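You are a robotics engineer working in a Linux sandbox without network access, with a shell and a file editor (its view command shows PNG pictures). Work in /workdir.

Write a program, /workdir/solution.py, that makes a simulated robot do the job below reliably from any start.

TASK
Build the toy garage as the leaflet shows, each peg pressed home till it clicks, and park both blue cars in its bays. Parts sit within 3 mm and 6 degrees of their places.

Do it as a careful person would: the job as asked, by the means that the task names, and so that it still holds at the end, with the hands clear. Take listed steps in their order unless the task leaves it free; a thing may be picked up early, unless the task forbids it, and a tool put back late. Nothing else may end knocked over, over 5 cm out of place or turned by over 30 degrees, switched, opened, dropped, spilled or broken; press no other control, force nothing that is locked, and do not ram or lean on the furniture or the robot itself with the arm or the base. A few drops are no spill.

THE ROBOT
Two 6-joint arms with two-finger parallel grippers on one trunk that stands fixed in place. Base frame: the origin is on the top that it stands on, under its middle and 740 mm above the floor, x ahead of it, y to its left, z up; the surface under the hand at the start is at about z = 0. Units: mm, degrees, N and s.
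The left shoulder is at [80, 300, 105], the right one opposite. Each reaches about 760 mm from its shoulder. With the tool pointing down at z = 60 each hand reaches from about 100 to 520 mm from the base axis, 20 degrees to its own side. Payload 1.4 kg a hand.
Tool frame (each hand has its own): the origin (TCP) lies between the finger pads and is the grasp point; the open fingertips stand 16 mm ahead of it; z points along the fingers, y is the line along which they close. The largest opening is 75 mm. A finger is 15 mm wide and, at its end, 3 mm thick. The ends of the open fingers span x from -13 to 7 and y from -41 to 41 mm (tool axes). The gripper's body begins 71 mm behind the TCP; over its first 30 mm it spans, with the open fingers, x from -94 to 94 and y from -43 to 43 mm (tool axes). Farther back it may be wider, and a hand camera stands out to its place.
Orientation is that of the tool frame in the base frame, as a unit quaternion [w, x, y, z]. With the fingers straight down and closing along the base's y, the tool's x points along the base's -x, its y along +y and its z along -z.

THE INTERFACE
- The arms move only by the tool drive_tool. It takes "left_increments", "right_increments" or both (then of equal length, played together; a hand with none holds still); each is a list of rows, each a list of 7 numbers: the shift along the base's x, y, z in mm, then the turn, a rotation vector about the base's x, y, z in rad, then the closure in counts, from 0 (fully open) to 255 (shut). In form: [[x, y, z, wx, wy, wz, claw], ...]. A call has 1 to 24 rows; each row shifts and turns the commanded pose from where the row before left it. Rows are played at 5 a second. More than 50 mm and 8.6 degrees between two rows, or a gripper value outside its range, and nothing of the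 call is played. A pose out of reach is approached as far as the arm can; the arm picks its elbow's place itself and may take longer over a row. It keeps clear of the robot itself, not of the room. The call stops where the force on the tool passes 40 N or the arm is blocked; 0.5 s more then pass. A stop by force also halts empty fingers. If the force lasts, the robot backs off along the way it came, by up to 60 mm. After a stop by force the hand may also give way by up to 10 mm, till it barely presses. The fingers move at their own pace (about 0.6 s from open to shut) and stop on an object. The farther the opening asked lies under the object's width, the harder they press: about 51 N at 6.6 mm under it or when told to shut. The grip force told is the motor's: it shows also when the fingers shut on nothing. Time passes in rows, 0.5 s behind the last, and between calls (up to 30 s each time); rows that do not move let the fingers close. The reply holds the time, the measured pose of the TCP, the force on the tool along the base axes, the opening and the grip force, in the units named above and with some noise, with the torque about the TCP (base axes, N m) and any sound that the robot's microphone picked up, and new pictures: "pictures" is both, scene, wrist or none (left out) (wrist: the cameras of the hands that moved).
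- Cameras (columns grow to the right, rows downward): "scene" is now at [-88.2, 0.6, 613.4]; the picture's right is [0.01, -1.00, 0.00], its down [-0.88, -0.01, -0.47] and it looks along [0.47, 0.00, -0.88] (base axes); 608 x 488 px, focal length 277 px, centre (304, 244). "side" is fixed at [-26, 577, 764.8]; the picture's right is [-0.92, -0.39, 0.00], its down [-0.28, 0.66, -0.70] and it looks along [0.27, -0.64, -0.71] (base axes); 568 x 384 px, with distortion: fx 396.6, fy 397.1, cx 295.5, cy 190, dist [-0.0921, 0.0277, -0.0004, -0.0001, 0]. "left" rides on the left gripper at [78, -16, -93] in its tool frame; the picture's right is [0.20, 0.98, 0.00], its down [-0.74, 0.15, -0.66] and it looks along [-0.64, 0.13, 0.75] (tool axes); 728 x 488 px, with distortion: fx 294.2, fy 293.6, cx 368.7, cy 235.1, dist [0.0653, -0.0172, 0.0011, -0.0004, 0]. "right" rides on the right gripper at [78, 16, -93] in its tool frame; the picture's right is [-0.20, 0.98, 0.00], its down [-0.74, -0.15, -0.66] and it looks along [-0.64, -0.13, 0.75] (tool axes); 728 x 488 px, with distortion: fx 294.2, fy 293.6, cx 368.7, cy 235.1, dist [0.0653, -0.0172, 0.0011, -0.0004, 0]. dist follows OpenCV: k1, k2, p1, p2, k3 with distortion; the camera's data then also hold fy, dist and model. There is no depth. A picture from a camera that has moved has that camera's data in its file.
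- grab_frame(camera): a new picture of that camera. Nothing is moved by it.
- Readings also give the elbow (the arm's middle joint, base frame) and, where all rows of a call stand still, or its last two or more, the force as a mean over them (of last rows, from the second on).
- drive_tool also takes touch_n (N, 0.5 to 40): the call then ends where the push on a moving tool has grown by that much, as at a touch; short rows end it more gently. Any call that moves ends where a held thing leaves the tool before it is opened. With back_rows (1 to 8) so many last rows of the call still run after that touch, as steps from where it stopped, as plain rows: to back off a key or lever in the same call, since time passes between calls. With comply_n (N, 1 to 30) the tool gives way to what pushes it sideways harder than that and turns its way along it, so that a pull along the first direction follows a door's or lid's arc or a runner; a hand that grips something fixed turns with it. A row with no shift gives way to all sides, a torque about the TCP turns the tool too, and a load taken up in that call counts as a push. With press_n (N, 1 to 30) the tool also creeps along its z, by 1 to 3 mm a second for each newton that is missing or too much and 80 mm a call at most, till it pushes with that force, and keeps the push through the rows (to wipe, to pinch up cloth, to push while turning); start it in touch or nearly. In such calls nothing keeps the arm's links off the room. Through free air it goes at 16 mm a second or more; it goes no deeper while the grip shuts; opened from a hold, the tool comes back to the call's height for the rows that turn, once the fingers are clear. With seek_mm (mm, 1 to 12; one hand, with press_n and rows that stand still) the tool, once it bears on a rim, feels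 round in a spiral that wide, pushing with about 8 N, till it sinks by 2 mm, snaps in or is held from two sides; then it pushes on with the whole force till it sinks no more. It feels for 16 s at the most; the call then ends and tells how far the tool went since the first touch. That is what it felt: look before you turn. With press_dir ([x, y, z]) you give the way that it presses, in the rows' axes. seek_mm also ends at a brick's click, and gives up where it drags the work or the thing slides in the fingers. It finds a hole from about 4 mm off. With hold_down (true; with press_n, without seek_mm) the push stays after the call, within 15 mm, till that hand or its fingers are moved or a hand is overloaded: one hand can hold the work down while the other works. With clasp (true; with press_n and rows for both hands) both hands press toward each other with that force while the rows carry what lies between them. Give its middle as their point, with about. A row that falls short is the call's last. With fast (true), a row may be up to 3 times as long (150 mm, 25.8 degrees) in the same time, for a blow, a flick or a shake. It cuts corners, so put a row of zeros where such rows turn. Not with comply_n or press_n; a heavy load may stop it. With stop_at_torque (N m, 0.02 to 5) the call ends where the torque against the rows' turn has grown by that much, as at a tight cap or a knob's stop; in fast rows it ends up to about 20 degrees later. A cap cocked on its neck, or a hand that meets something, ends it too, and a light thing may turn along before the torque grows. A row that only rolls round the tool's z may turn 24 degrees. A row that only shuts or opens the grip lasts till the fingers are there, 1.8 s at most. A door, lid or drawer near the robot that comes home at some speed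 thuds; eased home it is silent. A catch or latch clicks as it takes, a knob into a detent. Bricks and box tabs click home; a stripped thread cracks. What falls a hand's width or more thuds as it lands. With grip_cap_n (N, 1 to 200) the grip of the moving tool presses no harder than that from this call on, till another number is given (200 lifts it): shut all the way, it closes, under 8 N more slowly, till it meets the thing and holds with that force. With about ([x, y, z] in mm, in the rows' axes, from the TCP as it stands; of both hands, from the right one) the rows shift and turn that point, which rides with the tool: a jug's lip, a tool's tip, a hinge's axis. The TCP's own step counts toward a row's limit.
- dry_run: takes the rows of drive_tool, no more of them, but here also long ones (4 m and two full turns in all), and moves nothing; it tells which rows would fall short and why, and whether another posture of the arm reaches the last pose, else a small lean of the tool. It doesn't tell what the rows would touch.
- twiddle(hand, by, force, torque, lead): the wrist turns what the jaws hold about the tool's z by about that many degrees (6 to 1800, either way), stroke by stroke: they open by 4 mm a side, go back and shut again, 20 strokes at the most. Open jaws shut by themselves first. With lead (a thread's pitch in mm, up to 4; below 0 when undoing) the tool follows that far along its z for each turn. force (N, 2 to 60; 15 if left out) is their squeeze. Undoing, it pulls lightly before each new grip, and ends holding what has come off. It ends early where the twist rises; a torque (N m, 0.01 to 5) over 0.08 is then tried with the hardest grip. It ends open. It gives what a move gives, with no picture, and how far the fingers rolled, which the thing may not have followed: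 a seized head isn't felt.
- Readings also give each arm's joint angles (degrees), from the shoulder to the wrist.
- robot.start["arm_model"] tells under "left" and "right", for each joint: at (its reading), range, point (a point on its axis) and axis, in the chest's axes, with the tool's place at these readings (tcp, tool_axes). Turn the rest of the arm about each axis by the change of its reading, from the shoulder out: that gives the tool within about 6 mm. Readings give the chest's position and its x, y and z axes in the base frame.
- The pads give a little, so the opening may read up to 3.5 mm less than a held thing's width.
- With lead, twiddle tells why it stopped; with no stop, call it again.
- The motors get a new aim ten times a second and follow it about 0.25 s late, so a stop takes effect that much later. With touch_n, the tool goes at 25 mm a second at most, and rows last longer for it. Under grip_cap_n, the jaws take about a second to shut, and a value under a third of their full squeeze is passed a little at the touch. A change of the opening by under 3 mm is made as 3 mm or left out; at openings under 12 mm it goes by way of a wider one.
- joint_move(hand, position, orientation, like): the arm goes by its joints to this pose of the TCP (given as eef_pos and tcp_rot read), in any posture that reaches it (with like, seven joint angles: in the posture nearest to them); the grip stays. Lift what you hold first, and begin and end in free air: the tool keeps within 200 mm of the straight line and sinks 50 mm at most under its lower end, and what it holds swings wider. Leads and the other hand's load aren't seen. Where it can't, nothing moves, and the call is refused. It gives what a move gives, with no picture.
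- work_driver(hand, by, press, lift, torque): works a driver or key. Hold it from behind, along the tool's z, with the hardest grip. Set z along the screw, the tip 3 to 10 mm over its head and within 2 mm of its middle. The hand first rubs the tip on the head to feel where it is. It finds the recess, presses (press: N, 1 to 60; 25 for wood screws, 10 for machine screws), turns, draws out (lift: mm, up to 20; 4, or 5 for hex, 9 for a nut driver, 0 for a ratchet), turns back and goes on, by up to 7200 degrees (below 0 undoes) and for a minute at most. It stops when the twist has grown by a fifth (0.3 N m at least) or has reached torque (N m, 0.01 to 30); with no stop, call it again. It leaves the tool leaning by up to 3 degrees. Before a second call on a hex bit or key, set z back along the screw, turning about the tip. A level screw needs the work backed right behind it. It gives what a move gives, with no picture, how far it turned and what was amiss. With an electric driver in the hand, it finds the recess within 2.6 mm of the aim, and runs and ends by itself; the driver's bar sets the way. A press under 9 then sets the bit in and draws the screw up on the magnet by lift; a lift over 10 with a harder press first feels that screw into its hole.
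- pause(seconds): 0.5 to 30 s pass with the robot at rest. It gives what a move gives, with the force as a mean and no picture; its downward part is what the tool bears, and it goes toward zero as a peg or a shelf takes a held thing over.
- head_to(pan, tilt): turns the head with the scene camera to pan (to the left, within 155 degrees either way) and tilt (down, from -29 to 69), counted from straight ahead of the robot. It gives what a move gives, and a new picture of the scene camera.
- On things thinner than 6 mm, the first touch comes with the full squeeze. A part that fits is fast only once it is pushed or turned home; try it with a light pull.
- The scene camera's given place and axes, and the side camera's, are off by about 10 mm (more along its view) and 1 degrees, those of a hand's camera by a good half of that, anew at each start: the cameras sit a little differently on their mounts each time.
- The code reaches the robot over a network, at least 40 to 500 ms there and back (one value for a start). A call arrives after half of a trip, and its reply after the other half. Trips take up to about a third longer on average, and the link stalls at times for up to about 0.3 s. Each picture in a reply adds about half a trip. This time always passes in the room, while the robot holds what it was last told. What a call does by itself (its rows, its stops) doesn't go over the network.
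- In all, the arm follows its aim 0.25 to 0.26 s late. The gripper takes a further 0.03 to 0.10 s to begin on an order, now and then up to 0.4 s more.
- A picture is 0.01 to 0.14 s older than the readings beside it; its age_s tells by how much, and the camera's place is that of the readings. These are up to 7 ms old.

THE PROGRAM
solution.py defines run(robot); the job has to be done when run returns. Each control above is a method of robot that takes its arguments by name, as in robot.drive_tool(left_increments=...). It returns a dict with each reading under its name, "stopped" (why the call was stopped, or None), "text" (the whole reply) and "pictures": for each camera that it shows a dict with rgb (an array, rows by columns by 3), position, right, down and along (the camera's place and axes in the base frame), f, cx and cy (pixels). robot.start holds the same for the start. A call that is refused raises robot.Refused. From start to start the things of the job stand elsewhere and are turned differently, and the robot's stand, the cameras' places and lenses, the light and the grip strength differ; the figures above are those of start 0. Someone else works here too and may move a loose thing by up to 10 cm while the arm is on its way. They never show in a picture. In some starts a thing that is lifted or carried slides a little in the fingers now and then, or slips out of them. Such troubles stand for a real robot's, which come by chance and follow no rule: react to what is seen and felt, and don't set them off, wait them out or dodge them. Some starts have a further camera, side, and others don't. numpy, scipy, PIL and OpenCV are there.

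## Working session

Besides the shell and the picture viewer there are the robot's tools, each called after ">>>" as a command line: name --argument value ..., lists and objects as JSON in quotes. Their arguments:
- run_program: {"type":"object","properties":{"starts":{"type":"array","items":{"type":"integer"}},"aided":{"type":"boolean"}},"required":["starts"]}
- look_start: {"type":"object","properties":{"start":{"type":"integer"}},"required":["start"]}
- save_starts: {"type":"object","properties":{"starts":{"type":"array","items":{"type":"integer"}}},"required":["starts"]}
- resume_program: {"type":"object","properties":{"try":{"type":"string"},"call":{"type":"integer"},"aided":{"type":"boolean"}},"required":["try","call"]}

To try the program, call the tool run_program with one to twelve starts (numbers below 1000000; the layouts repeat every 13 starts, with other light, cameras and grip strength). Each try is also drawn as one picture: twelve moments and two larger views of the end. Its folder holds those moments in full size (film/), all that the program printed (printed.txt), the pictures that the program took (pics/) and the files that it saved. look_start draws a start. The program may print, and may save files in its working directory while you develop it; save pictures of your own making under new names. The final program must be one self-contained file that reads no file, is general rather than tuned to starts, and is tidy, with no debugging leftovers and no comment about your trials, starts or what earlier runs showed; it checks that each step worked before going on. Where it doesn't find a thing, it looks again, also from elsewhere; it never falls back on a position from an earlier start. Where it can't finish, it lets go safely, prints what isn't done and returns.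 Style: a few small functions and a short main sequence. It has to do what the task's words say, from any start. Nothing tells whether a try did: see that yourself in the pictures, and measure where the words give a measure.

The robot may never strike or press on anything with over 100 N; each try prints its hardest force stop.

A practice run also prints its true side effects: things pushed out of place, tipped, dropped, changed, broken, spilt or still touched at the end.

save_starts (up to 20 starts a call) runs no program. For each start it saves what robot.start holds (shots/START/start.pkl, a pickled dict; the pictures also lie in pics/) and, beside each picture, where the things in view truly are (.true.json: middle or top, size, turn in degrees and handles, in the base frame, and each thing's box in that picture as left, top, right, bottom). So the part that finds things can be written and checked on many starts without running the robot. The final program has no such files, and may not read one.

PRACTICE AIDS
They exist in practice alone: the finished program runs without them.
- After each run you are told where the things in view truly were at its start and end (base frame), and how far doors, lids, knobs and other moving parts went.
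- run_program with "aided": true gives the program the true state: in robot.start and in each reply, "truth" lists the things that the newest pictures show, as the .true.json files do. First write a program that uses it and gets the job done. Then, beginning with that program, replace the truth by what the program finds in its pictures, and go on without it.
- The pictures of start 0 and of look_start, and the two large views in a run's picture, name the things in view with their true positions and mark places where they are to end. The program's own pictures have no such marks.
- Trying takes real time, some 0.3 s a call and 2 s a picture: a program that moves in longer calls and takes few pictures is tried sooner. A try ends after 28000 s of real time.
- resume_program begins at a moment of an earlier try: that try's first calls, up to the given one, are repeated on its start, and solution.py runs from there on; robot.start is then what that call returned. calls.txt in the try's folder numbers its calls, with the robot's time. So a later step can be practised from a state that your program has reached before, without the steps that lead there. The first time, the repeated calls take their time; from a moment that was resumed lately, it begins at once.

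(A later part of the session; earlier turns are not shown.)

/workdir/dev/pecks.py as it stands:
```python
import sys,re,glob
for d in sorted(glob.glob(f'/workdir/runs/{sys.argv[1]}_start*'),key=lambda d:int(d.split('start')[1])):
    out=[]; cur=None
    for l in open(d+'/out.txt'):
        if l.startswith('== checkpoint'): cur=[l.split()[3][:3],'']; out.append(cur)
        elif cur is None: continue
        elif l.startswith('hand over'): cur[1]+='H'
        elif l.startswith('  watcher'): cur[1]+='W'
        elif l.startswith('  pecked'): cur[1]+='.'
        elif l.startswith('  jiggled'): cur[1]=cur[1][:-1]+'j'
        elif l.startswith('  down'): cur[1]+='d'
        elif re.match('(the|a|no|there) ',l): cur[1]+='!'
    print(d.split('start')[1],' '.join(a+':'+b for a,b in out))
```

View /workdir/runs/027_start69/film.png

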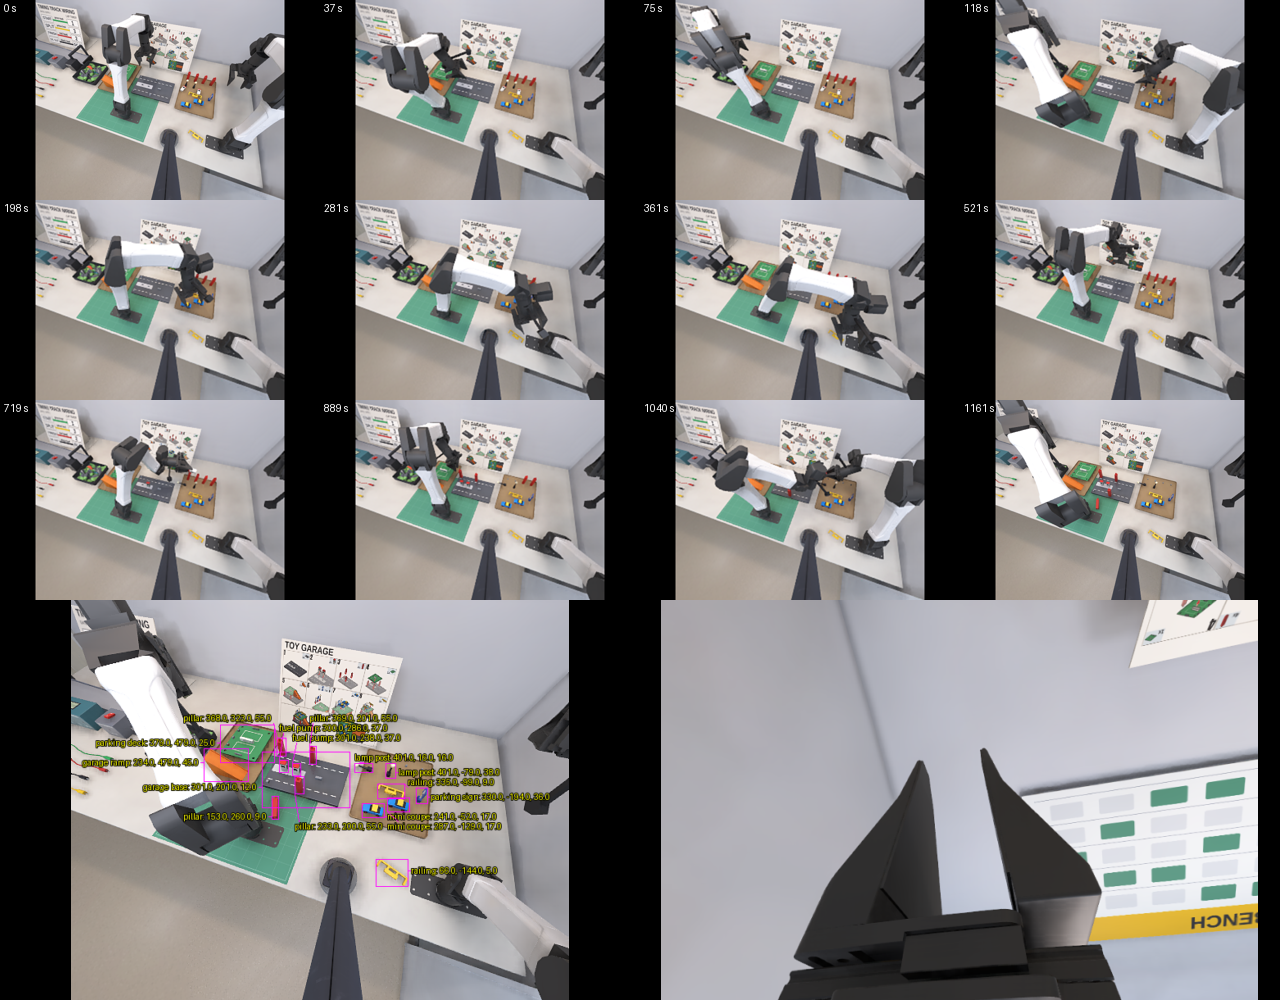

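View /workdir/runs/027_start73/film.png

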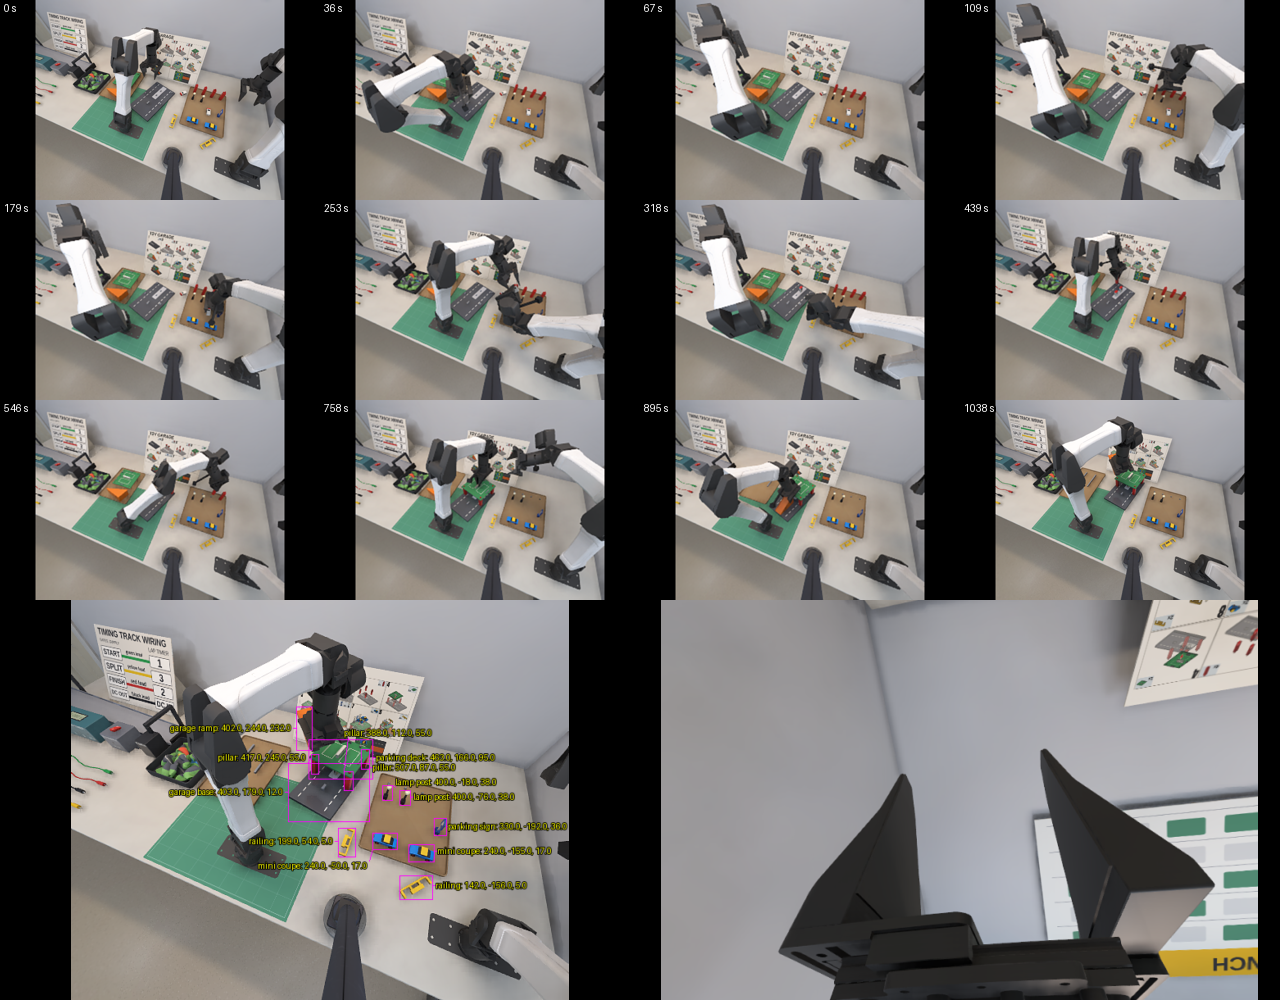

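```bash
cd /workdir && cat dev/full.py; ls runs/027_start69 | head; ls runs/027_start69/pics | wc -l; sed -n 395,440p runs/027_start69/calls.txt | cut -c1-200 | head -5
```

```text
import sys; sys.path.insert(0,'/workdir/dev')
from drv import *
def run(robot): wrap(robot,core.run)
calls.txt
film
film.png
pics
printed.txt
solution.py
198
395 859.6 s drive_tool
396 860.7 s dry_run
397 862.5 s drive_tool
398 863.5 s drive_tool
399 866.1 s drive_tool
```

```bash
cd /workdir && cp solution.py tmp/final_027.py && cp dev/full.py solution.py && cat src/c_arm.py | sed -n 12,222p
```

```text
STIFFNESS = np.array([80e3, 80e3, 80e3, 10e3, 10e3, 10e3])  # N mm per rad
JOINT_SETS = np.arange(64)[:, None] >> np.arange(6) & 1
CAMERA_TURN = {1: (-34.34, -27.99, 74.71), -1: (-29.5, -36.21, 96.8)}


def chain(root, q):
    """The frames of the six joints and of the tool."""
    frames = [root]
    for k, (link, axis) in enumerate(zip(LINKS, JOINT_AXES)):
        frames.append(frames[-1] @ link @ turn(axis, q[..., k]))
    return frames[1:] + [frames[-1] @ FLANGE]


def unchain(root, tool):
    """The joint angles for a pose of the tool; NaN where the arm is too short."""
    tool = inv(root) @ tool
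    x, z = tool[..., :3, X], tool[..., :3, Z]
    wrist = tool[..., :3, 3] - 44 * x - 166.3 * z
    swing = np.arctan2(wrist[..., Y], wrist[..., X])
    cos, sin = np.cos(swing), np.sin(swing)
    sideways = np.arcsin(np.clip(cos * z[..., Y] - sin * z[..., X], -1, 1))
    pitch = np.arctan2(-z[..., Z], cos * z[..., X] + sin * z[..., Y])
    out, up = norm(wrist[..., :2]) - 20 - 74 * np.cos(pitch), wrist[..., Z] - 105 + 74 * np.sin(pitch)
    forearm = np.hypot(245, 60)
    bend = (out ** 2 + up ** 2 - 264 ** 2 - forearm ** 2) / (2 * 264 * forearm)
    bend = np.arccos(np.where(abs(bend) <= 1, bend, np.nan))
    shoulder = np.arctan2(out, up) - np.arctan2(forearm * np.sin(bend), 264 + forearm * np.cos(bend))
    elbow = bend + np.arctan2(60, 245)
    across = np.stack([-sin * np.cos(pitch), cos * np.cos(pitch), 0 * pitch], -1)
    upward = np.stack([cos * np.sin(pitch), sin * np.sin(pitch), np.cos(pitch)], -1)
    roll = np.arctan2((np.cross(upward, z) * x).sum(-1), -(upward * x).sum(-1))
    return np.degrees(np.stack([swing, shoulder, elbow, pitch + np.pi / 2 - shoulder - elbow, sideways, roll], -1))


def slack_of(q):
    """Degrees left to the nearest joint limit; negative where there is no such posture."""
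    return np.nan_to_num(np.minimum(q - JOINT_LOW, JOINT_HIGH - q), nan=-99).min(-1)


def jacobian(frames, point):
    """The shift of a point on the tool and the tool's turn, per degree of each joint (joints in rows)."""
    axes = np.stack([frame[..., :3, axis] for frame, axis in zip(frames, JOINT_AXES)], -2)
    levers = point[..., None, :] - np.stack([frame[..., :3, 3] for frame in frames[:6]], -2)
    return np.concatenate([np.radians(np.cross(axes, levers)), axes], -1)


def strain(frames, point, force):
    """How far each joint's command has to lead, so that the point pushes with that force."""
    return np.degrees(np.degrees(jacobian(frames, point)[..., :3] @ force) / STIFFNESS)


class Arm:
    """One arm. Joint angles are those it reads; poses are true ones, as far as its errors are known.

    errors: the twist of its foot, the offsets of its joints and the twist of its camera about the TCP;
    drift: a further correction, which holds only near the present posture.
    """

    def __init__(self, robot, name, side):
        self.robot, self.name, self.side = robot, name, side
        self.foot = shift(60, 300 * side, 0)
        self.mount = twist([78, -16 * side, -93, *CAMERA_TURN[side]])
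        self.errors, self.drift, self.sag, self.rubbing = np.zeros(18), EYE, np.zeros(6), FRICTION
        self.claw, self.heard, self.lagging = 0, '', None
        self.load, self.grasp, self.leeway = None, EYE, 75
        self.take(robot.start)
        self.aim = self.q

    def take(self, reply):
        """Notes the readings of a reply."""
        a, s = reply[self.name + '_joint angles'], -self.side
        pose = chain(self.foot, np.array([s * a[0], a[1], a[3], a[4], s * (90 - a[5]), s * a[6]]))[-1]
        told = shift(*reply[self.name + '_eef_pos'])
        told[:3, :3] = Rotation.from_quat(np.roll(reply[self.name + '_tcp_rot'], -1)).as_matrix()
        told[:3, :3] = between(pose, told, [0.5])[0, :3, :3]
        self.q = unchain(self.foot, told)
        self.lagging = np.clip(self.q if self.lagging is None else self.lagging, self.q - BACKLASH, self.q + BACKLASH)
        self.gap, self.force = reply[self.name + '_gripper_width'], np.array(reply[self.name + '_ft_force'])
        self.picture = reply['pictures'].get(self.name)

    def frames(self, q):
        return chain(self.drift @ self.foot @ twist(self.errors[:6]), q + self.errors[6:12])

    def solve(self, tool, most_lean=0):
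        """The joint angles for a pose. Where the wrist cannot bend so far, the tool leans out by up to so many degrees."""
        root, lean = self.drift @ self.foot @ twist(self.errors[:6]), 0
        q = unchain(root, tool) - self.errors[6:12]
        for _ in range(3 if np.any(most_lean) else 0):
            lean = np.clip(lean + 0.7 * np.nan_to_num(q[..., 3] - JOINT_HIGH[3] + 1), 0, most_lean)
            swing, leaning = turn(Z, np.nan_to_num(q[..., 0])), tool.copy()
            leaning[..., :3, :3] = (swing @ turn(Y, -lean) @ inv(swing) @ tool)[..., :3, :3]
            q = unchain(root, leaning) - self.errors[6:12]
        return q

    @property
    def pose(self):
        return self.frames(self.lagging)[-1]

    @property
    def camera(self):
        """The camera's pose in the tool's frame."""
        return twist(self.errors[12:]) @ self.mount

    def friction(self, q):
        """How far each joint rests behind its command; the arm's own weight adds to it."""
        frames = chain(self.foot, q)
        return self.rubbing + abs(strain(frames, apply(frames[3], (30, 0, 0)), 28 * UPRIGHT)) * [0, 0.12, 0.12, 0.12, 0, 0]

    def spaced(self, postures, pace):
        """The way through the postures, in steps of at most pace mm; a low pace also keeps the joints slow."""
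        way = [postures[0]]
        for q in postures[1:]:
            poses = chain(self.foot, np.linspace(way[-1], q, 9))[-1]
            far = norm(np.diff(poses[:, :3, 3], axis=0)).max() / pace
            turned = norm(rotvec(poses[1:] @ inv(poses[:-1]))).max() / min(7.5, pace / 4)
            count = int(max(8 * far, 8 * turned, abs(q - way[-1]).max() / (pace / 10) ** 2))
            way += list(np.linspace(way[-1], q, count + 2)[1:])
        return np.array(way)

    def drive(self, aims=(), still=1, beyond=2.7, **options):
        """Takes the command through these joint angles, up to so far beyond the usual limits, then rests for some rows."""
        way = self.spaced([self.aim, *np.clip(np.reshape(aims, (-1, 6)), JOINT_LOW - beyond, JOINT_HIGH + beyond)], 45)
        way = np.r_[way, np.tile(way[-1], (still, 1))]
        poses = chain(self.foot, way)[-1]
        steps = np.c_[np.diff(poses[:, :3, 3], axis=0), np.radians(rotvec(poses[1:] @ inv(poses[:-1])))]
        for k in range(0, len(steps), 24):
            rows = {self.name + '_increments': [[*map(float, step), int(self.claw)] for step in steps[k:k + 24]]}
            try:
                if np.ptp(way[k:k + 25], axis=0).max() > 3 and 'fall short' in self.robot.dry_run(**rows)['text']:
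                    if beyond > 0:
                        return self.drive(way[k + 1:], 0, -0.5, **options)
                    raise Trouble(f'the {self.name} arm cannot go that way')
                reply = self.robot.drive_tool(**rows, **options)
            except self.robot.Refused as refusal:
                raise Trouble(f'the {self.name} arm refuses: {refusal}')
            self.take(reply)
            self.heard += reply.get('heard', '')
            dbg_drive(self, rows, options, reply)  #dbg
            self.aim = self.q if reply['stopped'] else way[:k + 25][-1]
            if reply['stopped']:
                raise Trouble(f'the {self.name} arm was stopped: {reply["stopped"]}')

    def learn(self, heading):
        """Notes how far the joints that have just run this way rest behind their command."""
        if norm(self.force) < TOUCH:
            surprise = abs(heading) * (self.aim - self.q - self.sag - heading * self.friction(self.q))
            self.sag = self.sag + 0.4 * surprise
            self.rubbing = np.clip(self.rubbing + 0.08 * heading * surprise, FRICTION - 0.3, FRICTION + 0.5)

    def follow(self, postures, pace):
        """Moves through the postures, each joint's command leading by what its friction and load take."""
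        way = self.spaced([self.lagging, *postures], pace)
        heading = np.clip(np.diff(way, axis=0) / 0.05, -1, 1)
        self.drive(way[1:] + self.sag + heading * (self.friction(way[1:]) + BACKLASH), 2)
        self.learn(heading[-1] * (abs(way[-1] - way[-5:][0]) > 0.5))

    def line(self, tool, must=True):
        """Moves straight to a pose, or, unless it must get there, as far toward it as the joints allow."""
        count = int(norm(tool[:3, 3] - self.pose[:3, 3]) / 8) + 1
        way = self.solve(between(self.pose, tool, np.arange(1, count + 1) / count), LEAN)
        way = way[np.minimum.accumulate(slack_of(way)) > -3]
        if must and len(way) < count:
            raise Trouble(f'the {self.name} arm cannot reach so far')
        if len(way):
            self.follow(way, 12)

    def settle(self, tool, point, allowed, slant=(0, 0), tries=3):
        """Works off what friction has left of a move, by those joints that spoil least when they jerk.

        allowed: how far the point (given in the tool's frame) and the turn may be off, along the world's axes;
        slant: the shift along x and y that may go with each mm of height.
        """
        gauge = np.diag(1 / np.array(allowed, float))
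        gauge[Z, :2] = -np.divide(slant, allowed[:2])
        for _ in range(tries):
            here = apply(self.pose, point)
            miss = np.r_[apply(tool, point) - here, rotvec(tool @ inv(self.pose))] @ gauge
            slopes = jacobian(self.frames(self.lagging), here) @ gauge * JOINT_SETS[..., None]
            steps = np.linalg.solve(slopes @ slopes.swapaxes(1, 2) + 0.02 * np.eye(6), (slopes @ miss)[..., None])[..., 0]
            jerks = JERK * [1, 1, max(1, (75 / self.q[2]) ** 2), 1, 1, 1]
            left = ((miss - (steps[:, None] @ slopes)[:, 0]) ** 2).sum(1) + (slopes ** 2).sum(2) @ jerks ** 2
            if left[0] < max(1, left.min() + 0.3) or norm(self.force) > TOUCH:
                break
            step = steps[left.argmin()]
            heading = np.sign(step)
            step = step + (self.lagging - self.q + heading * BACKLASH) * abs(heading)
            lead, before = self.aim - self.q - self.sag, self.q
            taut = self.q + self.sag + heading * np.maximum(self.friction(self.q), heading * lead)
            self.drive([taut, taut + step / 2, taut + step], 3)
            self.learn(heading * (heading * (self.q - before) > 0.25))

    def relax(self):
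        self.drive([self.q + self.sag])

    def open(self, gap):
        self.claw = np.clip(round(255 - gap * 3.37), 0, 255)
        self.drive()

    def shut(self):
        """Shuts the fingers, again and again till they come no closer."""
        for _ in range(4):
            before = self.gap
            self.open(0)
            if self.gap > before - 0.5:
                break

    def forget(self):
        """Drops what holds only near the present posture. A lasting lag means that the command has crept."""
        self.drift, self.aim, self.sag = EYE, self.aim - 0.15 * self.sag, 0.85 * self.sag
```

>>> run_program --starts '[69,73,68,70]' --aided true

```text
start 69: the program ran to its end; ended at 1916 s after 995 calls; force stops 0; side effects: none; picture: runs/028_start69/film.png
truly, at the start (base frame, mm): garage base middle [302.0, 201.0, 12.0], turned -90.0 degrees; parking deck middle [379.0, 479.0, 25.0], turned -90.0 degrees; mini coupe middle [240.0, -50.0, 17.0], turned -90.0 degrees; mini coupe middle [287.0, -126.0, 17.0], turned -93.0 degrees; fuel pump middle [363.0, -5.0, 12.0], turned 68.0 degrees; fuel pump middle [369.0, -116.0, 12.0], turned 88.0 degrees; pillar middle [465.0, -18.0, 45.0], turned -90.0 degrees; pillar middle [465.0, -76.0, 45.0], turned -90.0 degrees; pillar middle [465.0, -134.0, 45.0], turned -90.0 degrees; pillar middle [465.0, -192.0, 45.0], turned -90.0 degrees; garage ramp middle [234.0, 479.0, 45.0], turned -90.0 degrees; lamp post middle [400.0, -18.0, 38.0], turned -90.0 degrees; lamp post middle [400.0, -76.0, 38.0], turned -90.0 degrees; parking sign middle [330.0, -192.0, 36.0], turned -90.0 degrees; railing middle [335.0, -96.0, 9.0], turned 85.0 degrees; railing middle [66.0, -144.0,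 5.0], turned 70.0 degrees
truly, at the end (base frame, mm): garage base middle [301.0, 200.0, 12.0], turned -89.0 degrees; parking deck middle [300.0, 262.0, 95.0], turned -89.0 degrees; mini coupe middle [333.0, 262.0, 103.0], turned -89.0 degrees; mini coupe middle [266.0, 262.0, 103.0], turned -89.0 degrees; fuel pump middle [300.0, 285.0, 37.0], turned -90.0 degrees; fuel pump middle [300.0, 237.0, 37.0], turned -89.0 degrees; pillar middle [369.0, 201.0, 55.0], turned -180.0 degrees; pillar middle [367.0, 323.0, 55.0], turned -179.0 degrees; pillar middle [233.0, 200.0, 55.0], turned -180.0 degrees; pillar middle [231.0, 322.0, 55.0], turned 90.0 degrees; garage ramp middle [301.0, 124.0, 55.0], turned -89.0 degrees; lamp post middle [340.0, 325.0, 124.0], turned 0.0 degrees; lamp post middle [258.0, 324.0, 124.0], turned 1.0 degrees; parking sign middle [299.0, 324.0, 122.0], turned 91.0 degrees; railing middle [228.0, 261.0, 102.0], turned 91.0 degrees; railing middle [372.0, 263.0, 102.0], turned 90.0 degrees

start 73: the program ran to its end; ended at 1927 s after 1160 calls; force stops 0; side effects: none; picture: runs/028_start73/film.png
truly, at the start (base frame, mm): garage base middle [297.0, 231.0, 12.0], turned 161.0 degrees; parking deck middle [400.0, 490.0, 25.0], turned -90.0 degrees; mini coupe middle [240.0, -50.0, 17.0], turned -90.0 degrees; mini coupe middle [240.0, -155.0, 17.0], turned -90.0 degrees; fuel pump middle [334.0, -131.0, 12.0], turned 97.0 degrees; fuel pump middle [424.0, 52.0, 8.0], turned -132.0 degrees; pillar middle [465.0, -18.0, 45.0], turned -90.0 degrees; pillar middle [465.0, -76.0, 45.0], turned -90.0 degrees; pillar middle [465.0, -134.0, 45.0], turned -90.0 degrees; pillar middle [465.0, -192.0, 45.0],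 turned -90.0 degrees; garage ramp middle [260.0, 473.0, 28.0], turned 74.0 degrees; lamp post middle [400.0, -18.0, 38.0], turned -90.0 degrees; lamp post middle [400.0, -76.0, 38.0], turned -90.0 degrees; parking sign middle [330.0, -192.0, 36.0], turned -90.0 degrees; railing middle [199.0, 54.0, 5.0], turned -1.0 degrees; railing middle [142.0, -156.0, 5.0], turned 138.0 degrees
truly, at the end (base frame, mm): garage base middle [297.0, 234.0, 12.0], turned 161.0 degrees; parking deck middle [355.0, 214.0, 95.0], turned 161.0 degrees; mini coupe middle [366.0, 246.0, 103.0], turned 161.0 degrees; mini coupe middle [344.0, 181.0, 103.0], turned 161.0 degrees; fuel pump middle [378.0, 206.0, 37.0], turned 161.0 degrees; fuel pump middle [332.0, 222.0, 37.0], turned 161.0 degrees; pillar middle [435.0, 258.0, 55.0], turned 161.0 degrees; pillar middle [391.0, 130.0, 55.0], turned -19.0 degrees; pillar middle [319.0, 298.0, 55.0], turned 71.0 degrees; pillar middle [275.0, 169.0, 55.0], turned -19.0 degrees; garage ramp middle [225.0, 259.0, 55.0], turned 161.0 degrees; lamp post middle [427.0, 233.0, 124.0], turned -18.0 degrees; lamp post middle [401.0, 156.0, 124.0], turned -108.0 degrees; parking sign middle [414.0, 195.0, 122.0], turned -18.0 degrees; railing middle [378.0, 283.0, 102.0], turned 161.0 degrees; railing middle [332.0, 146.0, 102.0], turned 162.0 degrees

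start 68: the program ran to its end; ended at 1606 s after 834 calls; force stops 0; side effects: garage ramp is still touched; picture: runs/028_start68/film.png
truly, at the start (base frame, mm): garage base middle [322.0, 212.0, 12.0], turned -16.0 degrees; parking deck middle [378.0, 489.0, 25.0], turned -90.0 degrees; mini coupe middle [221.0, -19.0, 17.0], turned -102.0 degrees; mini coupe middle [240.0, -155.0, 17.0], turned -90.0 degrees; fuel pump middle [391.0, -142.0, 12.0], turned -166.0 degrees; fuel pump middle [400.0, -192.0, 27.0], turned -90.0 degrees; pillar middle [465.0, -18.0, 45.0], turned -90.0 degrees; pillar middle [465.0, -76.0, 45.0], turned -90.0 degrees; pillar middle [465.0, -134.0, 45.0], turned -90.0 degrees; pillar middle [465.0, -192.0, 45.0], turned -90.0 degrees; garage ramp middle [233.0, 489.0, 45.0], turned -90.0 degrees; lamp post middle [400.0, -18.0, 38.0], turned -90.0 degrees; lamp post middle [400.0, -76.0, 38.0], turned -90.0 degrees; parking sign middle [330.0, -192.0, 36.0], turned -90.0 degrees; railing middle [330.0, -12.0, 9.0], turned 162.0 degrees; railing middle [295.0, -129.0, 9.0], turned 93.0 degrees
truly, at the end (base frame, mm): garage base middle [320.0, 211.0, 12.0], turned -16.0 degrees; parking deck middle [261.0, 227.0, 95.0], turned -16.0 degrees; mini coupe middle [221.0, -18.0, 17.0], turned -102.0 degrees; mini coupe middle [240.0, -155.0, 17.0], turned -90.0 degrees; fuel pump middle [285.0, 221.0, 37.0], turned 165.0 degrees; fuel pump middle [238.0, 234.0, 37.0], turned -15.0 degrees; pillar middle [339.0, 277.0, 55.0], turned -16.0 degrees; pillar middle [302.0, 146.0, 55.0], turned 74.0 degrees; pillar middle [221.0, 310.0, 55.0], turned -15.0 degrees; pillar middle [184.0, 179.0, 55.0], turned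 -106.0 degrees; garage ramp middle [371.0, 84.0, 223.0], turned -139.0 degrees; lamp post middle [400.0, -17.0, 38.0], turned -90.0 degrees; lamp post middle [400.0, -75.0, 38.0], turned -90.0 degrees; parking sign middle [330.0, -191.0, 36.0], turned -90.0 degrees; railing middle [330.0, -12.0, 9.0], turned 162.0 degrees; railing middle [295.0, -129.0, 9.0], turned 93.0 degrees

start 70: the program ran to its end; ended at 1654 s after 904 calls; force stops 0; side effects: none; picture: runs/028_start70/film.png
truly, at the start (base frame, mm): garage base middle [311.0, 198.0, 12.0], turned -176.0 degrees; parking deck middle [384.0, 490.0, 25.0], turned 83.0 degrees; mini coupe middle [240.0, -50.0, 17.0], turned -90.0 degrees; mini coupe middle [246.0, -187.0, 17.0], turned 11.0 degrees; fuel pump middle [277.0, 41.0, 8.0], turned -106.0 degrees; fuel pump middle [315.0, -155.0, 12.0], turned -86.0 degrees; pillar middle [465.0, -18.0, 45.0], turned -90.0 degrees; pillar middle [465.0, -76.0, 45.0], turned -90.0 degrees; pillar middle [465.0, -134.0, 45.0], turned -90.0 degrees; pillar middle [465.0, -192.0, 45.0], turned -90.0 degrees; garage ramp middle [228.0, 510.0, 45.0], turned -85.0 degrees; lamp post middle [400.0, -18.0, 38.0], turned -90.0 degrees; lamp post middle [400.0, -76.0, 38.0], turned -90.0 degrees; parking sign middle [330.0, -192.0, 36.0], turned -90.0 degrees; railing middle [342.0, -70.0, 16.0], turned -90.0 degrees; railing middle [294.0, -70.0, 16.0], turned -90.0 degrees
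truly, at the end (base frame, mm): garage base middle [311.0, 200.0, 12.0], turned -176.0 degrees; parking deck middle [371.0, 205.0, 95.0], turned -175.0 degrees; mini coupe middle [375.0, 170.0, 103.0], turned -177.0 degrees; mini coupe middle [368.0, 238.0, 103.0], turned -175.0 degrees; fuel pump middle [348.0, 202.0, 37.0], turned 4.0 degrees; fuel pump middle [395.0, 206.0, 37.0], turned 4.0 degrees; pillar middle [437.0, 141.0, 55.0], turned -176.0 degrees; pillar middle [427.0, 277.0, 55.0], turned -86.0 degrees; pillar middle [316.0, 132.0, 55.0], turned -176.0 degrees; pillar middle [306.0, 267.0, 55.0], turned -85.0 degrees; garage ramp middle [234.0, 194.0, 55.0], turned -176.0 degrees; lamp post middle [436.0, 169.0, 124.0], turned -86.0 degrees; lamp post middle [430.0, 250.0, 124.0], turned -176.0 degrees; parking sign middle [433.0, 210.0, 122.0], turned -175.0 degrees; railing middle [365.0, 276.0, 102.0], turned 6.0 degrees; railing middle [377.0, 133.0, 102.0], turned 5.0 degrees
```

```bash
cd /workdir && cat dev/mis.sh; ls runs/028_start68 | head -20; cd dev && bash mis.sh 028 2>&1 | cut -c1-220 | head -70
```

```text
#!/bin/bash
for d in /workdir/runs/$1_start*; do echo "--- ${d##*start}"; grep -v "^ \|^==\|^pick\|^seat\|^hand over\|^The garage\|^cpu" $d/out.txt | uniq -c | cut -c1-170; done
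python /workdir/dev/pecks.py $1
calls.txt
cp0072.pkl
cp0102.pkl
cp0170.pkl
cp0280.pkl
cp0318.pkl
cp0364.pkl
cp0491.pkl
cp0576.pkl
cp0643.pkl
cp0718.pkl
cp0765.pkl
film
film.png
h0120.jpg
h0123.jpg
h0143.jpg
h0150.jpg
h0151.jpg
h0154.jpg
--- 68
      1 a pump is not where it was
      1 a pillar cannot be seated as it is held
      1 the right hand has missed
      9 the right arm cannot go that way
      1 Giving up: the right arm cannot go that way. Not in place: ramp, sign, lamp, lamp, car, car, railing, railing
      6 the right arm cannot go that way
--- 69
      1 the right hand has met something
--- 70
--- 73
      2 a pump is not where it was
      1 the left arm was stopped: stopped in row 15 (left hand): the held thing left the tool; the commanded pose is now the measured one
      1 a ramp cannot be seated as it is held
68 pum:! pum:HW.d pum:HHH.d pil:.d pil:! pil:HHWjj.d pil:HH.d pil:HH! pil:HWjjjd dec:W.d ram:H!!!!!!!!!!!!!!!
69 pum:Hj.d pum:! pum:HHW.d pil:.d pil:.d pil:.d pil:HH.d dec:W.d ram:HH.d sig:HH.d lam:jd lam:.d car:. car:. rai:HjjW.d rai:H.d
70 pum:H.d pum:H.d pil:.d pil:.d pil:.d pil:HHj.d dec:HW.d ram:.d sig:jd lam:.d lam:.d car:HH. car:HHH. rai:jd rai:.d
73 pum:! pum:! pum:HW.d pum:HH.d pil:.d pil:.d pil:.d pil:HH! pil:HW.d dec:W.d ram:H! ram:HHHWjd sig:.d lam:.d lam:.d car:. car:HH. rai:Hj.d rai:H.d
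```

```bash
cd /workdir && cat src/f_room.py
```

```text
# ---------------------------------------------------------------- room to move

def finger_balls():
    """Balls (x, y, z, radius) that fill one finger of the shut hand."""
    balls = []
    for z, back, thickness, count in ((14, -4.5, 2.6, 3), (9, -9.5, 3.7, 4), (3, -15, 4.9, 5), (-4, -21, 6.2, 5),
                                      (-12, -29, 7.7, 5), (-22, -38, 11, 5), (-34, -48, 15, 4), (-48, -58, 21, 4)):
        for share in np.linspace(0, 1, count):
            r = thickness / 2 * (1 - 0.4 * share)
            balls.append((6.6 - r + share * (back + 2 * r - 6.6), r + max(0, -0.06 * z), z, r))
    return np.array(balls)


FINGER_BALLS = finger_balls()
PALM_BALLS = np.array([*[(x, y, -76, 17) for x in (-80, -55, -30, -7) for y in (-36, -12, 12, 36)],
                       *[(-44, 0, z, 32) for z in range(-205, -100, 25)], (-80, 0, -105, 24),
                       *[(x, y, -64, 11) for x in (-84, -62) for y in (-44, 44)], (-84, -18, -64, 11), (-84, 18, -64, 11),
                       (79, 15, -93, 21), (79, -15, -93, 21), (5, 0, -118, 14), (30, 0, -110, 16), (55, 0, -102, 18)])
LINK_BALLS = {3: [(66, 0, 62, 44), (74, 0, 0, 36), (0, 0, 0, 42)],
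              2: [(0, 0, 0, 55), *[(x, 0, 60, 38) for x in (50, 100, 150, 200)]],
              1: [(0, 0, z, 42) for z in (70, 120, 170, 220)]}
PARKED = np.array([0, -35, 100, 55, 0, 0])


def hand_balls(gap):
    finger = FINGER_BALLS + np.multiply.outer(gap, [0, 0.5, 0, 0])[..., None, :]
    palm = np.broadcast_to(PALM_BALLS, np.shape(gap) + PALM_BALLS.shape)
    return np.concatenate([finger, finger * [1, -1, 1, 1], palm], -2)


def body_balls(arm, q, hand):
    """Middles and radii of the balls that fill the hand and the arm in these postures."""
    frames = arm.frames(q)
    groups = [(frames[-1], hand)] + [(frames[k], np.array(balls)) for k, balls in LINK_BALLS.items()]
    return (np.concatenate([apply(frame, balls[..., :3]) for frame, balls in groups], -2),
            np.concatenate([balls[..., 3].reshape(-1, balls.shape[-2])[0] for _, balls in groups]))


def apart(middles, radii, other_middles, other_radii):
    """How far each ball is from the nearest of the others."""
    a, b = middles.astype(np.float32), other_middles.astype(np.float32)
    squares = (a * a).sum(-1)[..., None] - 2 * a @ b.T + (b * b).sum(-1)
    return (np.sqrt(np.maximum(squares, 0)) - other_radii.astype(np.float32)).min(-1) - radii


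def off_column(arm, middles, radii):
    """How far the balls beyond the upper arm are from that arm's foot."""
    return apart(middles, radii, apply(arm.foot, [(0, 0, 40), (0, 0, 110)]), np.array([65, 65]))[..., :-4]


class Bench:
    """The two arms, the parts and what stands around them."""

    def __init__(self, robot):
        self.robot, self.parts, self.base, self.rng = robot, [], None, np.random.default_rng(0)
        self.mishaps, self.patience, self.tried = 0, 40, []
        self.arms = [Arm(robot, 'left', 1), Arm(robot, 'right', -1)]

    def other(self, arm):
        return self.arms[arm is self.arms[0]]

    def fence(self, back):
        """Keeps the arms off the head's stand, the leaflet behind the kit, the walls and the things beside the trays."""
        self.room = Solids([lathe([(55, -50), (55, 70)]), lathe([(45, 70)]) + lathe([(50, 520)], -155), block(200, 170, 500, 750, -110),
                            prism([(back, 0), (back + 165, 255), (900, 255), (900, -50), (back, -50)], 520, self.middle),
                            block(200, 3000, -50, 900, back + 340), block(3000, 200, -50, 900, 0, self.middle - 770),
                            block(900, 1000, -50, 85, 630, self.middle + 935)])
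        for arm in self.arms:
            choices = PARKED + np.outer([50, 35, 20, 0], [arm.side, 0, 0, 0, 0, 0])
            middles, radii = body_balls(arm, choices, hand_balls(75))
            arm.parked = choices[np.minimum((self.room.distance(middles) - radii).min(1), 50).argmax()]

    def clearance(self, arm, q, hand, floor=4, ignore=None, other=None):
        """How far the arm with these hand balls stays from everything, in each posture; 50 at most."""
        middles, radii = body_balls(arm, q, hand)
        rim = np.full(len(radii), 10.0)
        rim[:70] = np.tile(np.interp(FINGER_BALLS[:, Z], [-34, -4, 9], [10, 0, -3]), 2)
        rim[len(hand_balls(0)):hand.shape[-2]], rim[-4:] = 0, -60
        room = np.minimum(middles[..., Z] - radii - rim - np.asarray(floor)[..., None], 50)
        room = np.minimum(room, self.room.distance(middles) - radii)
        mate = self.other(arm)
        room[..., :-4] = np.minimum.reduce([room[..., :-4], off_column(arm, middles, radii), off_column(mate, middles, radii)])
        beside, sizes = body_balls(mate, mate.parked if other is None else other, hand_balls(mate.gap))
        near = np.minimum.reduce([norm(middles - beside[k]) for k in (0, 86, -8, -3)]) < radii + 190
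        room[near] = np.minimum(room[near], apart(middles[near], 0, beside, sizes) - np.broadcast_to(radii, near.shape)[near])
        for part in self.parts:
            if part is not ignore and part.carrier is not arm:
                near = ((middles - part.centre) ** 2).sum(-1) < (part.shape.radius + radii + 35) ** 2
                distance = part.shape.solids.distance(apply(inv(part.pose), middles[near]))
                room[near] = np.minimum(room[near], distance - np.broadcast_to(radii, near.shape)[near])
        return room.min(-1)

    def laden(self, arm):
        """The hand's balls as it is now, with what it holds."""
        points = apply(arm.load.place, np.r_[arm.load.shape.points[:70], arm.load.shape.box]) if arm.load else np.zeros((0, 3))
        return np.r_[hand_balls(arm.gap), np.c_[points, np.ones(len(points))]]

    def route(self, arm, goal, floor=4):
        """Two postures by way of which the arm gets to the goal with room to spare."""
        rng, hand, ends = self.rng, self.laden(arm), np.array([arm.lagging, goal])
        other = self.other(arm).lagging
        first, last = self.clearance(arm, ends, hand, floor, other=other)
        shares = np.r_[np.arange(0, 1, 1 / 7), np.arange(1, 2, 1 / 20), np.linspace(2, 3, 8)]
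        blend = np.maximum(1 - abs(shares[:, None] - np.arange(4)), 0)
        vias = ends - np.mgrid[0:37:12, 0:37:12].reshape(2, -1).T[..., None] * [0, 1, 0, 0, 0, 0]
        for spread in (1, 1, 0.7, 0.7, 0.5, 0.5, 0.3, 0.3, 0):
            vias = np.clip(vias, np.minimum(JOINT_LOW, ends), np.maximum(JOINT_HIGH, ends))
            ways = blend @ np.insert(vias, [0, 2], ends, axis=1)
            gone = np.cumsum(norm(np.diff(arm.frames(ways)[-1][..., :3, 3], axis=1, prepend=np.tile(
                arm.pose[:3, 3], (len(ways), 1, 1)))), axis=1)
            left = gone[:, -1:] - gone
            height = np.maximum(floor, np.minimum(75, 0.4 * np.minimum(gone, left) - 15))
            wanted = np.minimum(30, np.minimum(first + 0.25 * gone, last + 0.25 * left)) - 3
            lack = np.maximum(wanted - self.clearance(arm, ways, hand, height, other=other), 0)
            best = (gone[:, -1] + abs(np.diff(ways, axis=1)).sum((1, 2)) + 40 * lack.max(1) + 5 * lack.sum(1)).argmin()
            if lack[best].max() < 3 or not spread:
                break
            vias = vias[best] + np.r_[np.zeros((1, 2, 6)), rng.normal(size=(24, 2, 6)) * spread * [12, 12, 15, 20, 20, 30]
                                      * (rng.random((24, 2, 6)) < 0.5)]
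        if self.clearance(arm, ways[best], hand, floor, other=other).min() < min(first, last, 12) - 3:
            raise Trouble(f'no free way for the {arm.name} arm')
        return vias[best]

    def travel(self, arm, goal, floor=4):
        if abs(goal - arm.lagging).max() > 2.5:
            arm.forget()
            arm.follow([*self.route(arm, goal, floor), goal], 36)

    def park(self, arm):
        self.travel(arm, arm.parked)

    def view(self, arm, picture):
        balls = [np.column_stack(body_balls(a, a.lagging, hand_balls(a.gap)))[-7 if a is arm else 0:] for a in self.arms]
        columns = [(60, 300 * side, z, 45) for side in BOTH for z in (20, 70, 120)] + [(0, 0, 20, 58), (-10, 0, 90, 40)]
        return View(picture, arm, np.concatenate([*balls, columns]))

    def look(self, arm):
        arm.drive(pictures='wrist')
        dbg_state(self, arm)  #dbg
        return self.view(arm, arm.picture)

    def outlooks(self, arm, target, floor, other=None):
        """Postures from which the hand's camera sees the target, with a cost for each.

        Beside the other arm in a given posture there is less choice, so that slanting views count too.
        """
        most_slant, askance, count, room = (48, 0, 1500, 35) if other is None else (72, 1, 20000, 32)
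        azimuth, slant, roll, distance, pan, tilt = self.rng.uniform(
            [0, 0, 0, 190, -30, -10], [360, most_slant, 360, 360 + 40 * askance, 30, 26], (count, 6)).T
        cameras = shift(*target) @ turn(Z, azimuth) @ turn(Y, 180 + slant) @ turn(Z, roll) @ shift(0, 0, -distance)
        q = arm.solve(cameras @ turn(Y, askance * pan) @ turn(X, askance * tilt - 20) @ inv(arm.camera))
        k = np.flatnonzero(slack_of(q) > 6)
        k = k[self.clearance(arm, q[k], self.laden(arm), floor, other=other) > room] if len(k) else k
        return q[k], (distance[k] / 220) ** 2 + (slant[k] / most_slant) ** 2

    def unhidden(self, holder, points, eye):
        """Which of the points neither an arm, nor what it holds, nor the garage hides from the eye."""
        middles, radii = body_balls(holder, holder.lagging, hand_balls(holder.gap))
        along = (middles - eye) @ unit(points - eye).T
        aside = norm(middles - eye)[:, None] ** 2 - along ** 2
        hidden = ((aside < (radii[:, None] + 2.5) ** 2) & (along < norm(points - eye))).any(0)
        for part in self.parts:
            if part.carrier:
                hidden |= part.shape.solids.hides(*(apply(inv(part.pose), p) for p in (points, eye)))
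        return ~hidden
```

```bash
cd /workdir && grep -n "cannot go that way" runs/028_start68/out.txt | head -2; awk '/cannot go that way/ && !f {f=NR} {a[NR]=$0} END{for(i=f-32;i<f+22;i++) print a[i]}' runs/028_start68/out.txt | cut -c1-210; sed -n 1,200p dev/drv.py | grep -n "def \|class "
```

```text
525:the right arm cannot go that way
526:the right arm cannot go that way
      track deck [0.87 0.81 0.8  0.8  0.8 ] [-0.3   0.6  -0.15  0.23  0.01  0.  ]
    [749] load left 0.87 slid [-1.75  1.52 -1.42 -0.25  0.74  0.03] truth-mine [ 0.38  1.25 -0.37] tilt 1/1
  off [ 0.16  0.94 16.53] [-0.79 -1.25  0.04]
  aimed [ 0.  0. -0.] [ 0.35 -0.42 14.26] [-0.38 -0.8   0.07]
  pecked [-0.05 -0.26  5.79] [-1.3  0.8 -0.3]
  down [-0.01  0.16  1.5 ] [ 2.1 -0.6  1.7]
  press 6 [ 1.24 -0.42  0.28] [0.  0.6 4.8]
  press 12 [ 1.93 -0.54 -0.33] [-0.3 -0.1 10. ]
    [762] look right [ 0.24 -0.32 -0.03 -0.03 -0.15 -0.  ] base:0.84/147 pillar:0.00/0 pillar:0.81/16 pillar:0.98/51 pump:0.69/13 pump:0.62/21 pillar:1.00/68
      track deck [0.87 0.79 0.8  0.8  0.77] [-0.04 -0.64 -0.2   0.09  0.11  0.02]
    [762] load left 0.87 slid [-1.79  0.88 -1.62 -0.16  0.85  0.05] truth-mine [ 0.86  1.33 -1.05] tilt 0/0
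  off [-0.55 -0.9   1.2 ] [-0.21 -0.01 -0.04]
== checkpoint 765 ramp cpu 178 clock 1509.7
pick ramp [234.44 490.99  45.66] left (np.int64(48), np.int64(61)) [-0. -0. -1.]
  open 74.6 61
    [771] look left [ 0.37 -0.21 -0.11  0.02  0.39  0.09] ramp:0.99/92 tray:0.97/34
      track ramp [0.99 0.92 0.92 0.92 0.76] [-0.21  0.11 -0.22  0.01 -0.04 -0.03]
  line [-0.61 -0.66  0.93  0.17 -0.07  0.25] [-0.2  0.3  1.2]
    [774] look left [-0.01 -0.15 -0.18  0.05  0.02  0.03] ramp:0.97/96 tray:0.91/23
      track ramp [0.96 0.89 0.89 0.77 0.48] [-1.02  0.52 -0.73 -0.02 -0.23 -0.14]
  line [ 1.82  0.85  1.64 -0.17  0.08  0.15] [ 0.2 -0.2  0.2]
  at grasp [ 0.53  0.6   1.05 -0.46  0.26  0.22] [-1.1 -1.3 -0.1]
  gap 47.2 48 [-1.2 -0.7 -0.8]
      track ramp [0.9  0.83 0.83 0.68 0.69] [ 0.61 -0.13 -0.31  0.06 -0.15 -0.26]
    [784] load left 0.90 slid [ 0.28 -0.12 -1.17  0.06 -0.36 -0.26] truth-mine [-0.07  1.15 -1.25] tilt 0/1
  direct left [inf]
  via 11.693018821124088 13.515762878379194
hand over 42 [-17.44   7.03  83.64  61.74 -20.1  -60.44]
      track ramp [0.96 0.89 0.89 0.89 0.89] [-0.12 -0.09  0.   -0.08  0.2  -0.4 ]
    [787] load left 0.96 slid [ 0.15 -0.09 -1.17 -0.08 -0.16 -0.4 ] truth-mine [ 0.27  2.41 -1.71] tilt 31/32
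  open 74.6 55
    [790] right  {'right hand out of reach, approached as far as the arm can': "row 5 (row 5: the arm can't take that pose from this posture; short by 21.0 mm and 4.0 degrees)"}
the right arm cannot go that way
the right arm cannot go that way
the right arm cannot go that way
the right arm cannot go that way
the right arm cannot go that way
the right arm cannot go that way
the right arm cannot go that way
the right arm cannot go that way
the right arm cannot go that way
Giving up: the right arm cannot go that way. Not in place: ramp, sign, lamp, lamp, car, car, railing, railing
the right arm cannot go that way
the right arm cannot go that way
the right arm cannot go that way
the right arm cannot go that way
the right arm cannot go that way
the right arm cannot go that way
cpu 189.248803227 834





5:class P(pickle.Pickler):
6:    def persistent_id(s,o):
10:def dump(o,f): P(open(f,'wb')).dump(o)
11:def undump(f,robot=None):
15:def undump_(f,robot=None):
16:    class U(pickle.Unpickler):
17:        def persistent_load(s,k): return robot if k=='robot' else None if k=='rgb' else SHAPES[k]
20:def hooks(robot):
21:    def drive(arm,rows,opt,r):
25:    def view(bench,v,found):
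29:    def load(bench,arm,views,fit):
40:    def init2(s,*a,**k): init(s,*a,**k); s.n=robot.n
42:    def mark(bench,name):
44:    def state(bench,arm): dump((bench,arm.name,None,None),f's{robot.n:04d}.pkl')
46:def wrap(robot,body,n0=0):
52:def rest_of_job(bench):
55:def pic_of(d,n,cam):
60:def load_log(d):
67:class Lazy:
68:    def __init__(s,cam,base,f): s.cam,s.base,s.f=cam,base,f
69:    def get(s,k): return s[k] if k==s.cam else None
70:    def __getitem__(s,k): return dict(s.base,rgb=np.ascontiguousarray(cv2.imread(s.f)[:,:,::-1]))
71:def crop(v,parts,focus,k=4,half=(75,75),raw=False):
74:def replay(d,cp,body,onview,n0=None):
81:def next_job(bench):
83:def state_at(d,n,n0=0):
88:def joint_steps(d):
100:def state(d,n,n0=0):
105:def big(v,parts,k=2,rows=340):
111:def limiter(bench,arm,q,hand,floor,ignore):
119:def survey_views(d,first=0,last=None):
```

```bash
cd /workdir && sed -n 20,62p dev/drv.py; sed -n 83,104p dev/drv.py; sed -n 786,800p runs/028_start68/calls.txt
```

```text
def hooks(robot):
    def drive(arm,rows,opt,r):
        odd={k:v for k,v in r.items() if k not in robot.start and 'joints allow' not in k and 'mean force' not in k and k not in('truth',)}
        odd={k:v for k,v in odd.items() if not k.startswith('stop')}
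        if odd or r['stopped']: print(f'    [{robot.n}] {arm.name} {str(r["stopped"] or "").replace("; the commanded pose is now the measured one","")} {odd}',flush=True)
    def view(bench,v,found):
        s=' '.join(f'{p.shape.name}:{a:.2f}/{n}' for p,(a,n) in found.items())
        print(f'    [{v.n}] look {v.arm.name} {np.array(v.slack)} {s}',flush=True)
        cv2.imwrite(f'v{v.n:04d}.jpg',draw(v,list(found)+[a.load for a in bench.arms if a.load])[:,:,::-1],[1,92])
    def load(bench,arm,views,fit):
        extra=''
        if robot.truth:
            tb=[t for t in robot.truth if t['name']=='garage base']; c=[t for t in robot.truth if KINDS.get(t['name']) is arm.load.shape]
            if tb and c:
                mine=arm.load.pose; t=min(c,key=lambda t:norm(apply(mine,arm.load.shape.centre)-t['centre']))
                extra=f" truth-mine {apply(inv(truth_part(tb[0]).pose),t['centre'])-apply(inv(bench.base.pose)@mine,arm.load.shape.centre)} tilt {t['tilt']}/{np.degrees(np.arccos(mine[2,2])):.0f}"
        print(f'    [{robot.n}] load {arm.name} {fit:.2f} slid {six(arm.load.place@arm.grasp)}{extra}',flush=True)
        for v in views: cv2.imwrite(f'h{v.n:04d}.jpg',draw(v,[arm.load])[:,:,::-1],[1,92])
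    core.dbg_load=load
    init=View.__init__
    def init2(s,*a,**k): init(s,*a,**k); s.n=robot.n
    View.__init__=init2
    def mark(bench,name):
        dump(bench,f'cp{robot.n:04d}.pkl'); print(f'== checkpoint {robot.n} {name} cpu {time.process_time():.0f} clock {robot.last.get("clock")}',flush=True)
    def state(bench,arm): dump((bench,arm.name,None,None),f's{robot.n:04d}.pkl')
    core.dbg_drive,core.dbg_view,core.dbg_mark,core.dbg_state=drive,view,mark,state
def wrap(robot,body,n0=0):
    sys.stdout=open('out.txt','w'); robot=Spy(robot,False); robot.n=n0; hooks(robot)
    try: body(robot)
    except Exception: print(traceback.format_exc())
    print('cpu',time.process_time(),robot.n)
    pickle.dump(robot.log,open('log.pkl','wb')); sys.stdout.flush()
def rest_of_job(bench):
    bench.patience=40; build(bench); withdraw(bench)
import re
def pic_of(d,n,cam):
    "the picture of call n"
    fs=sorted((f for f in glob.glob(f'{d}/pics/*.png') if not os.path.basename(f).startswith('000_')),key=lambda f:int(os.path.basename(f).split('_')[0])); log=pickle.load(open(f'{d}/log.pkl','rb'))
    k=sum(1 for name,a,r in log[1:n] if a.get('pictures') or name in('grab_frame','head_to')); assert fs[k].endswith(cam+'.png'),fs[k]
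    return np.ascontiguousarray(cv2.imread(fs[k])[:,:,::-1])
def load_log(d):
    "the Spy log with the pictures put back"
    log=pickle.load(open(f'{d}/log.pkl','rb')); fs=sorted((f for f in glob.glob(f'{d}/pics/*.png') if not os.path.basename(f).startswith('000_')),key=lambda f:int(os.path.basename(f).split('_')[0])); k=0
def state_at(d,n,n0=0):
    "bench, arm, marks, rough as they were at the look of call n; bearings() can be run on them"
    bench,name,rough,marks=undump(f'{d}/s{n:04d}.pkl',Fake(None)); arm=bench.arms[name=='right']
    arm.picture['rgb']=pic_of(d,n-n0,name); bench.look=lambda a:bench.view(a,a.picture)
    return bench,arm,marks,rough
def joint_steps(d):
    "(call, arm, aims through the call, q before, q after, reply) for each drive"
    log=pickle.load(open(f'{d}/log.pkl','rb')); b=Bench(Fake(log[0][2])); T={a:chain(a.foot,a.q)[-1] for a in b.arms}; out=[]
    for n,(name,k,r) in enumerate(log):
        for a in b.arms:
            if name=='drive_tool' and a.name+'_increments' in k:
                aims=[unchain(a.foot,T[a])]; q0=a.q
                for row in k[a.name+'_increments']:
                    M=T[a].copy(); M[:3,3]+=row[:3]; M[:3,:3]=Rotation.from_rotvec(row[3:6]).as_matrix()@M[:3,:3]; T[a]=M; aims.append(unchain(a.foot,M))
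                a.take(dict(r,pictures={})); out.append((n,a.name,np.array(aims),q0,a.q,r))
                if r['stopped']: T[a]=chain(a.foot,a.q)[-1]
    return out
def state(d,n,n0=0):
    "bench, arm, view at the look of call n"
    d=d if '/' in d else '/workdir/runs/'+d
    bench,name,_,_=undump(f'{d}/s{n:04d}.pkl',Fake(None)); arm=bench.arms[name=='right']; arm.picture['rgb']=pic_of(d,n-n0,name)
    return bench,arm,bench.view(arm,arm.picture)
786 1555.9 s drive_tool
787 1557.1 s drive_tool
788 1558.7 s drive_tool
789 1559.1 s dry_run
790 1561.1 s drive_tool
791 1562.4 s drive_tool
792 1563.5 s drive_tool
793 1564.2 s dry_run
794 1569.9 s drive_tool
795 1570.3 s dry_run
796 1576.0 s drive_tool
797 1576.4 s dry_run
798 1576.8 s dry_run
799 1578.3 s drive_tool
800 1578.8 s dry_run
```

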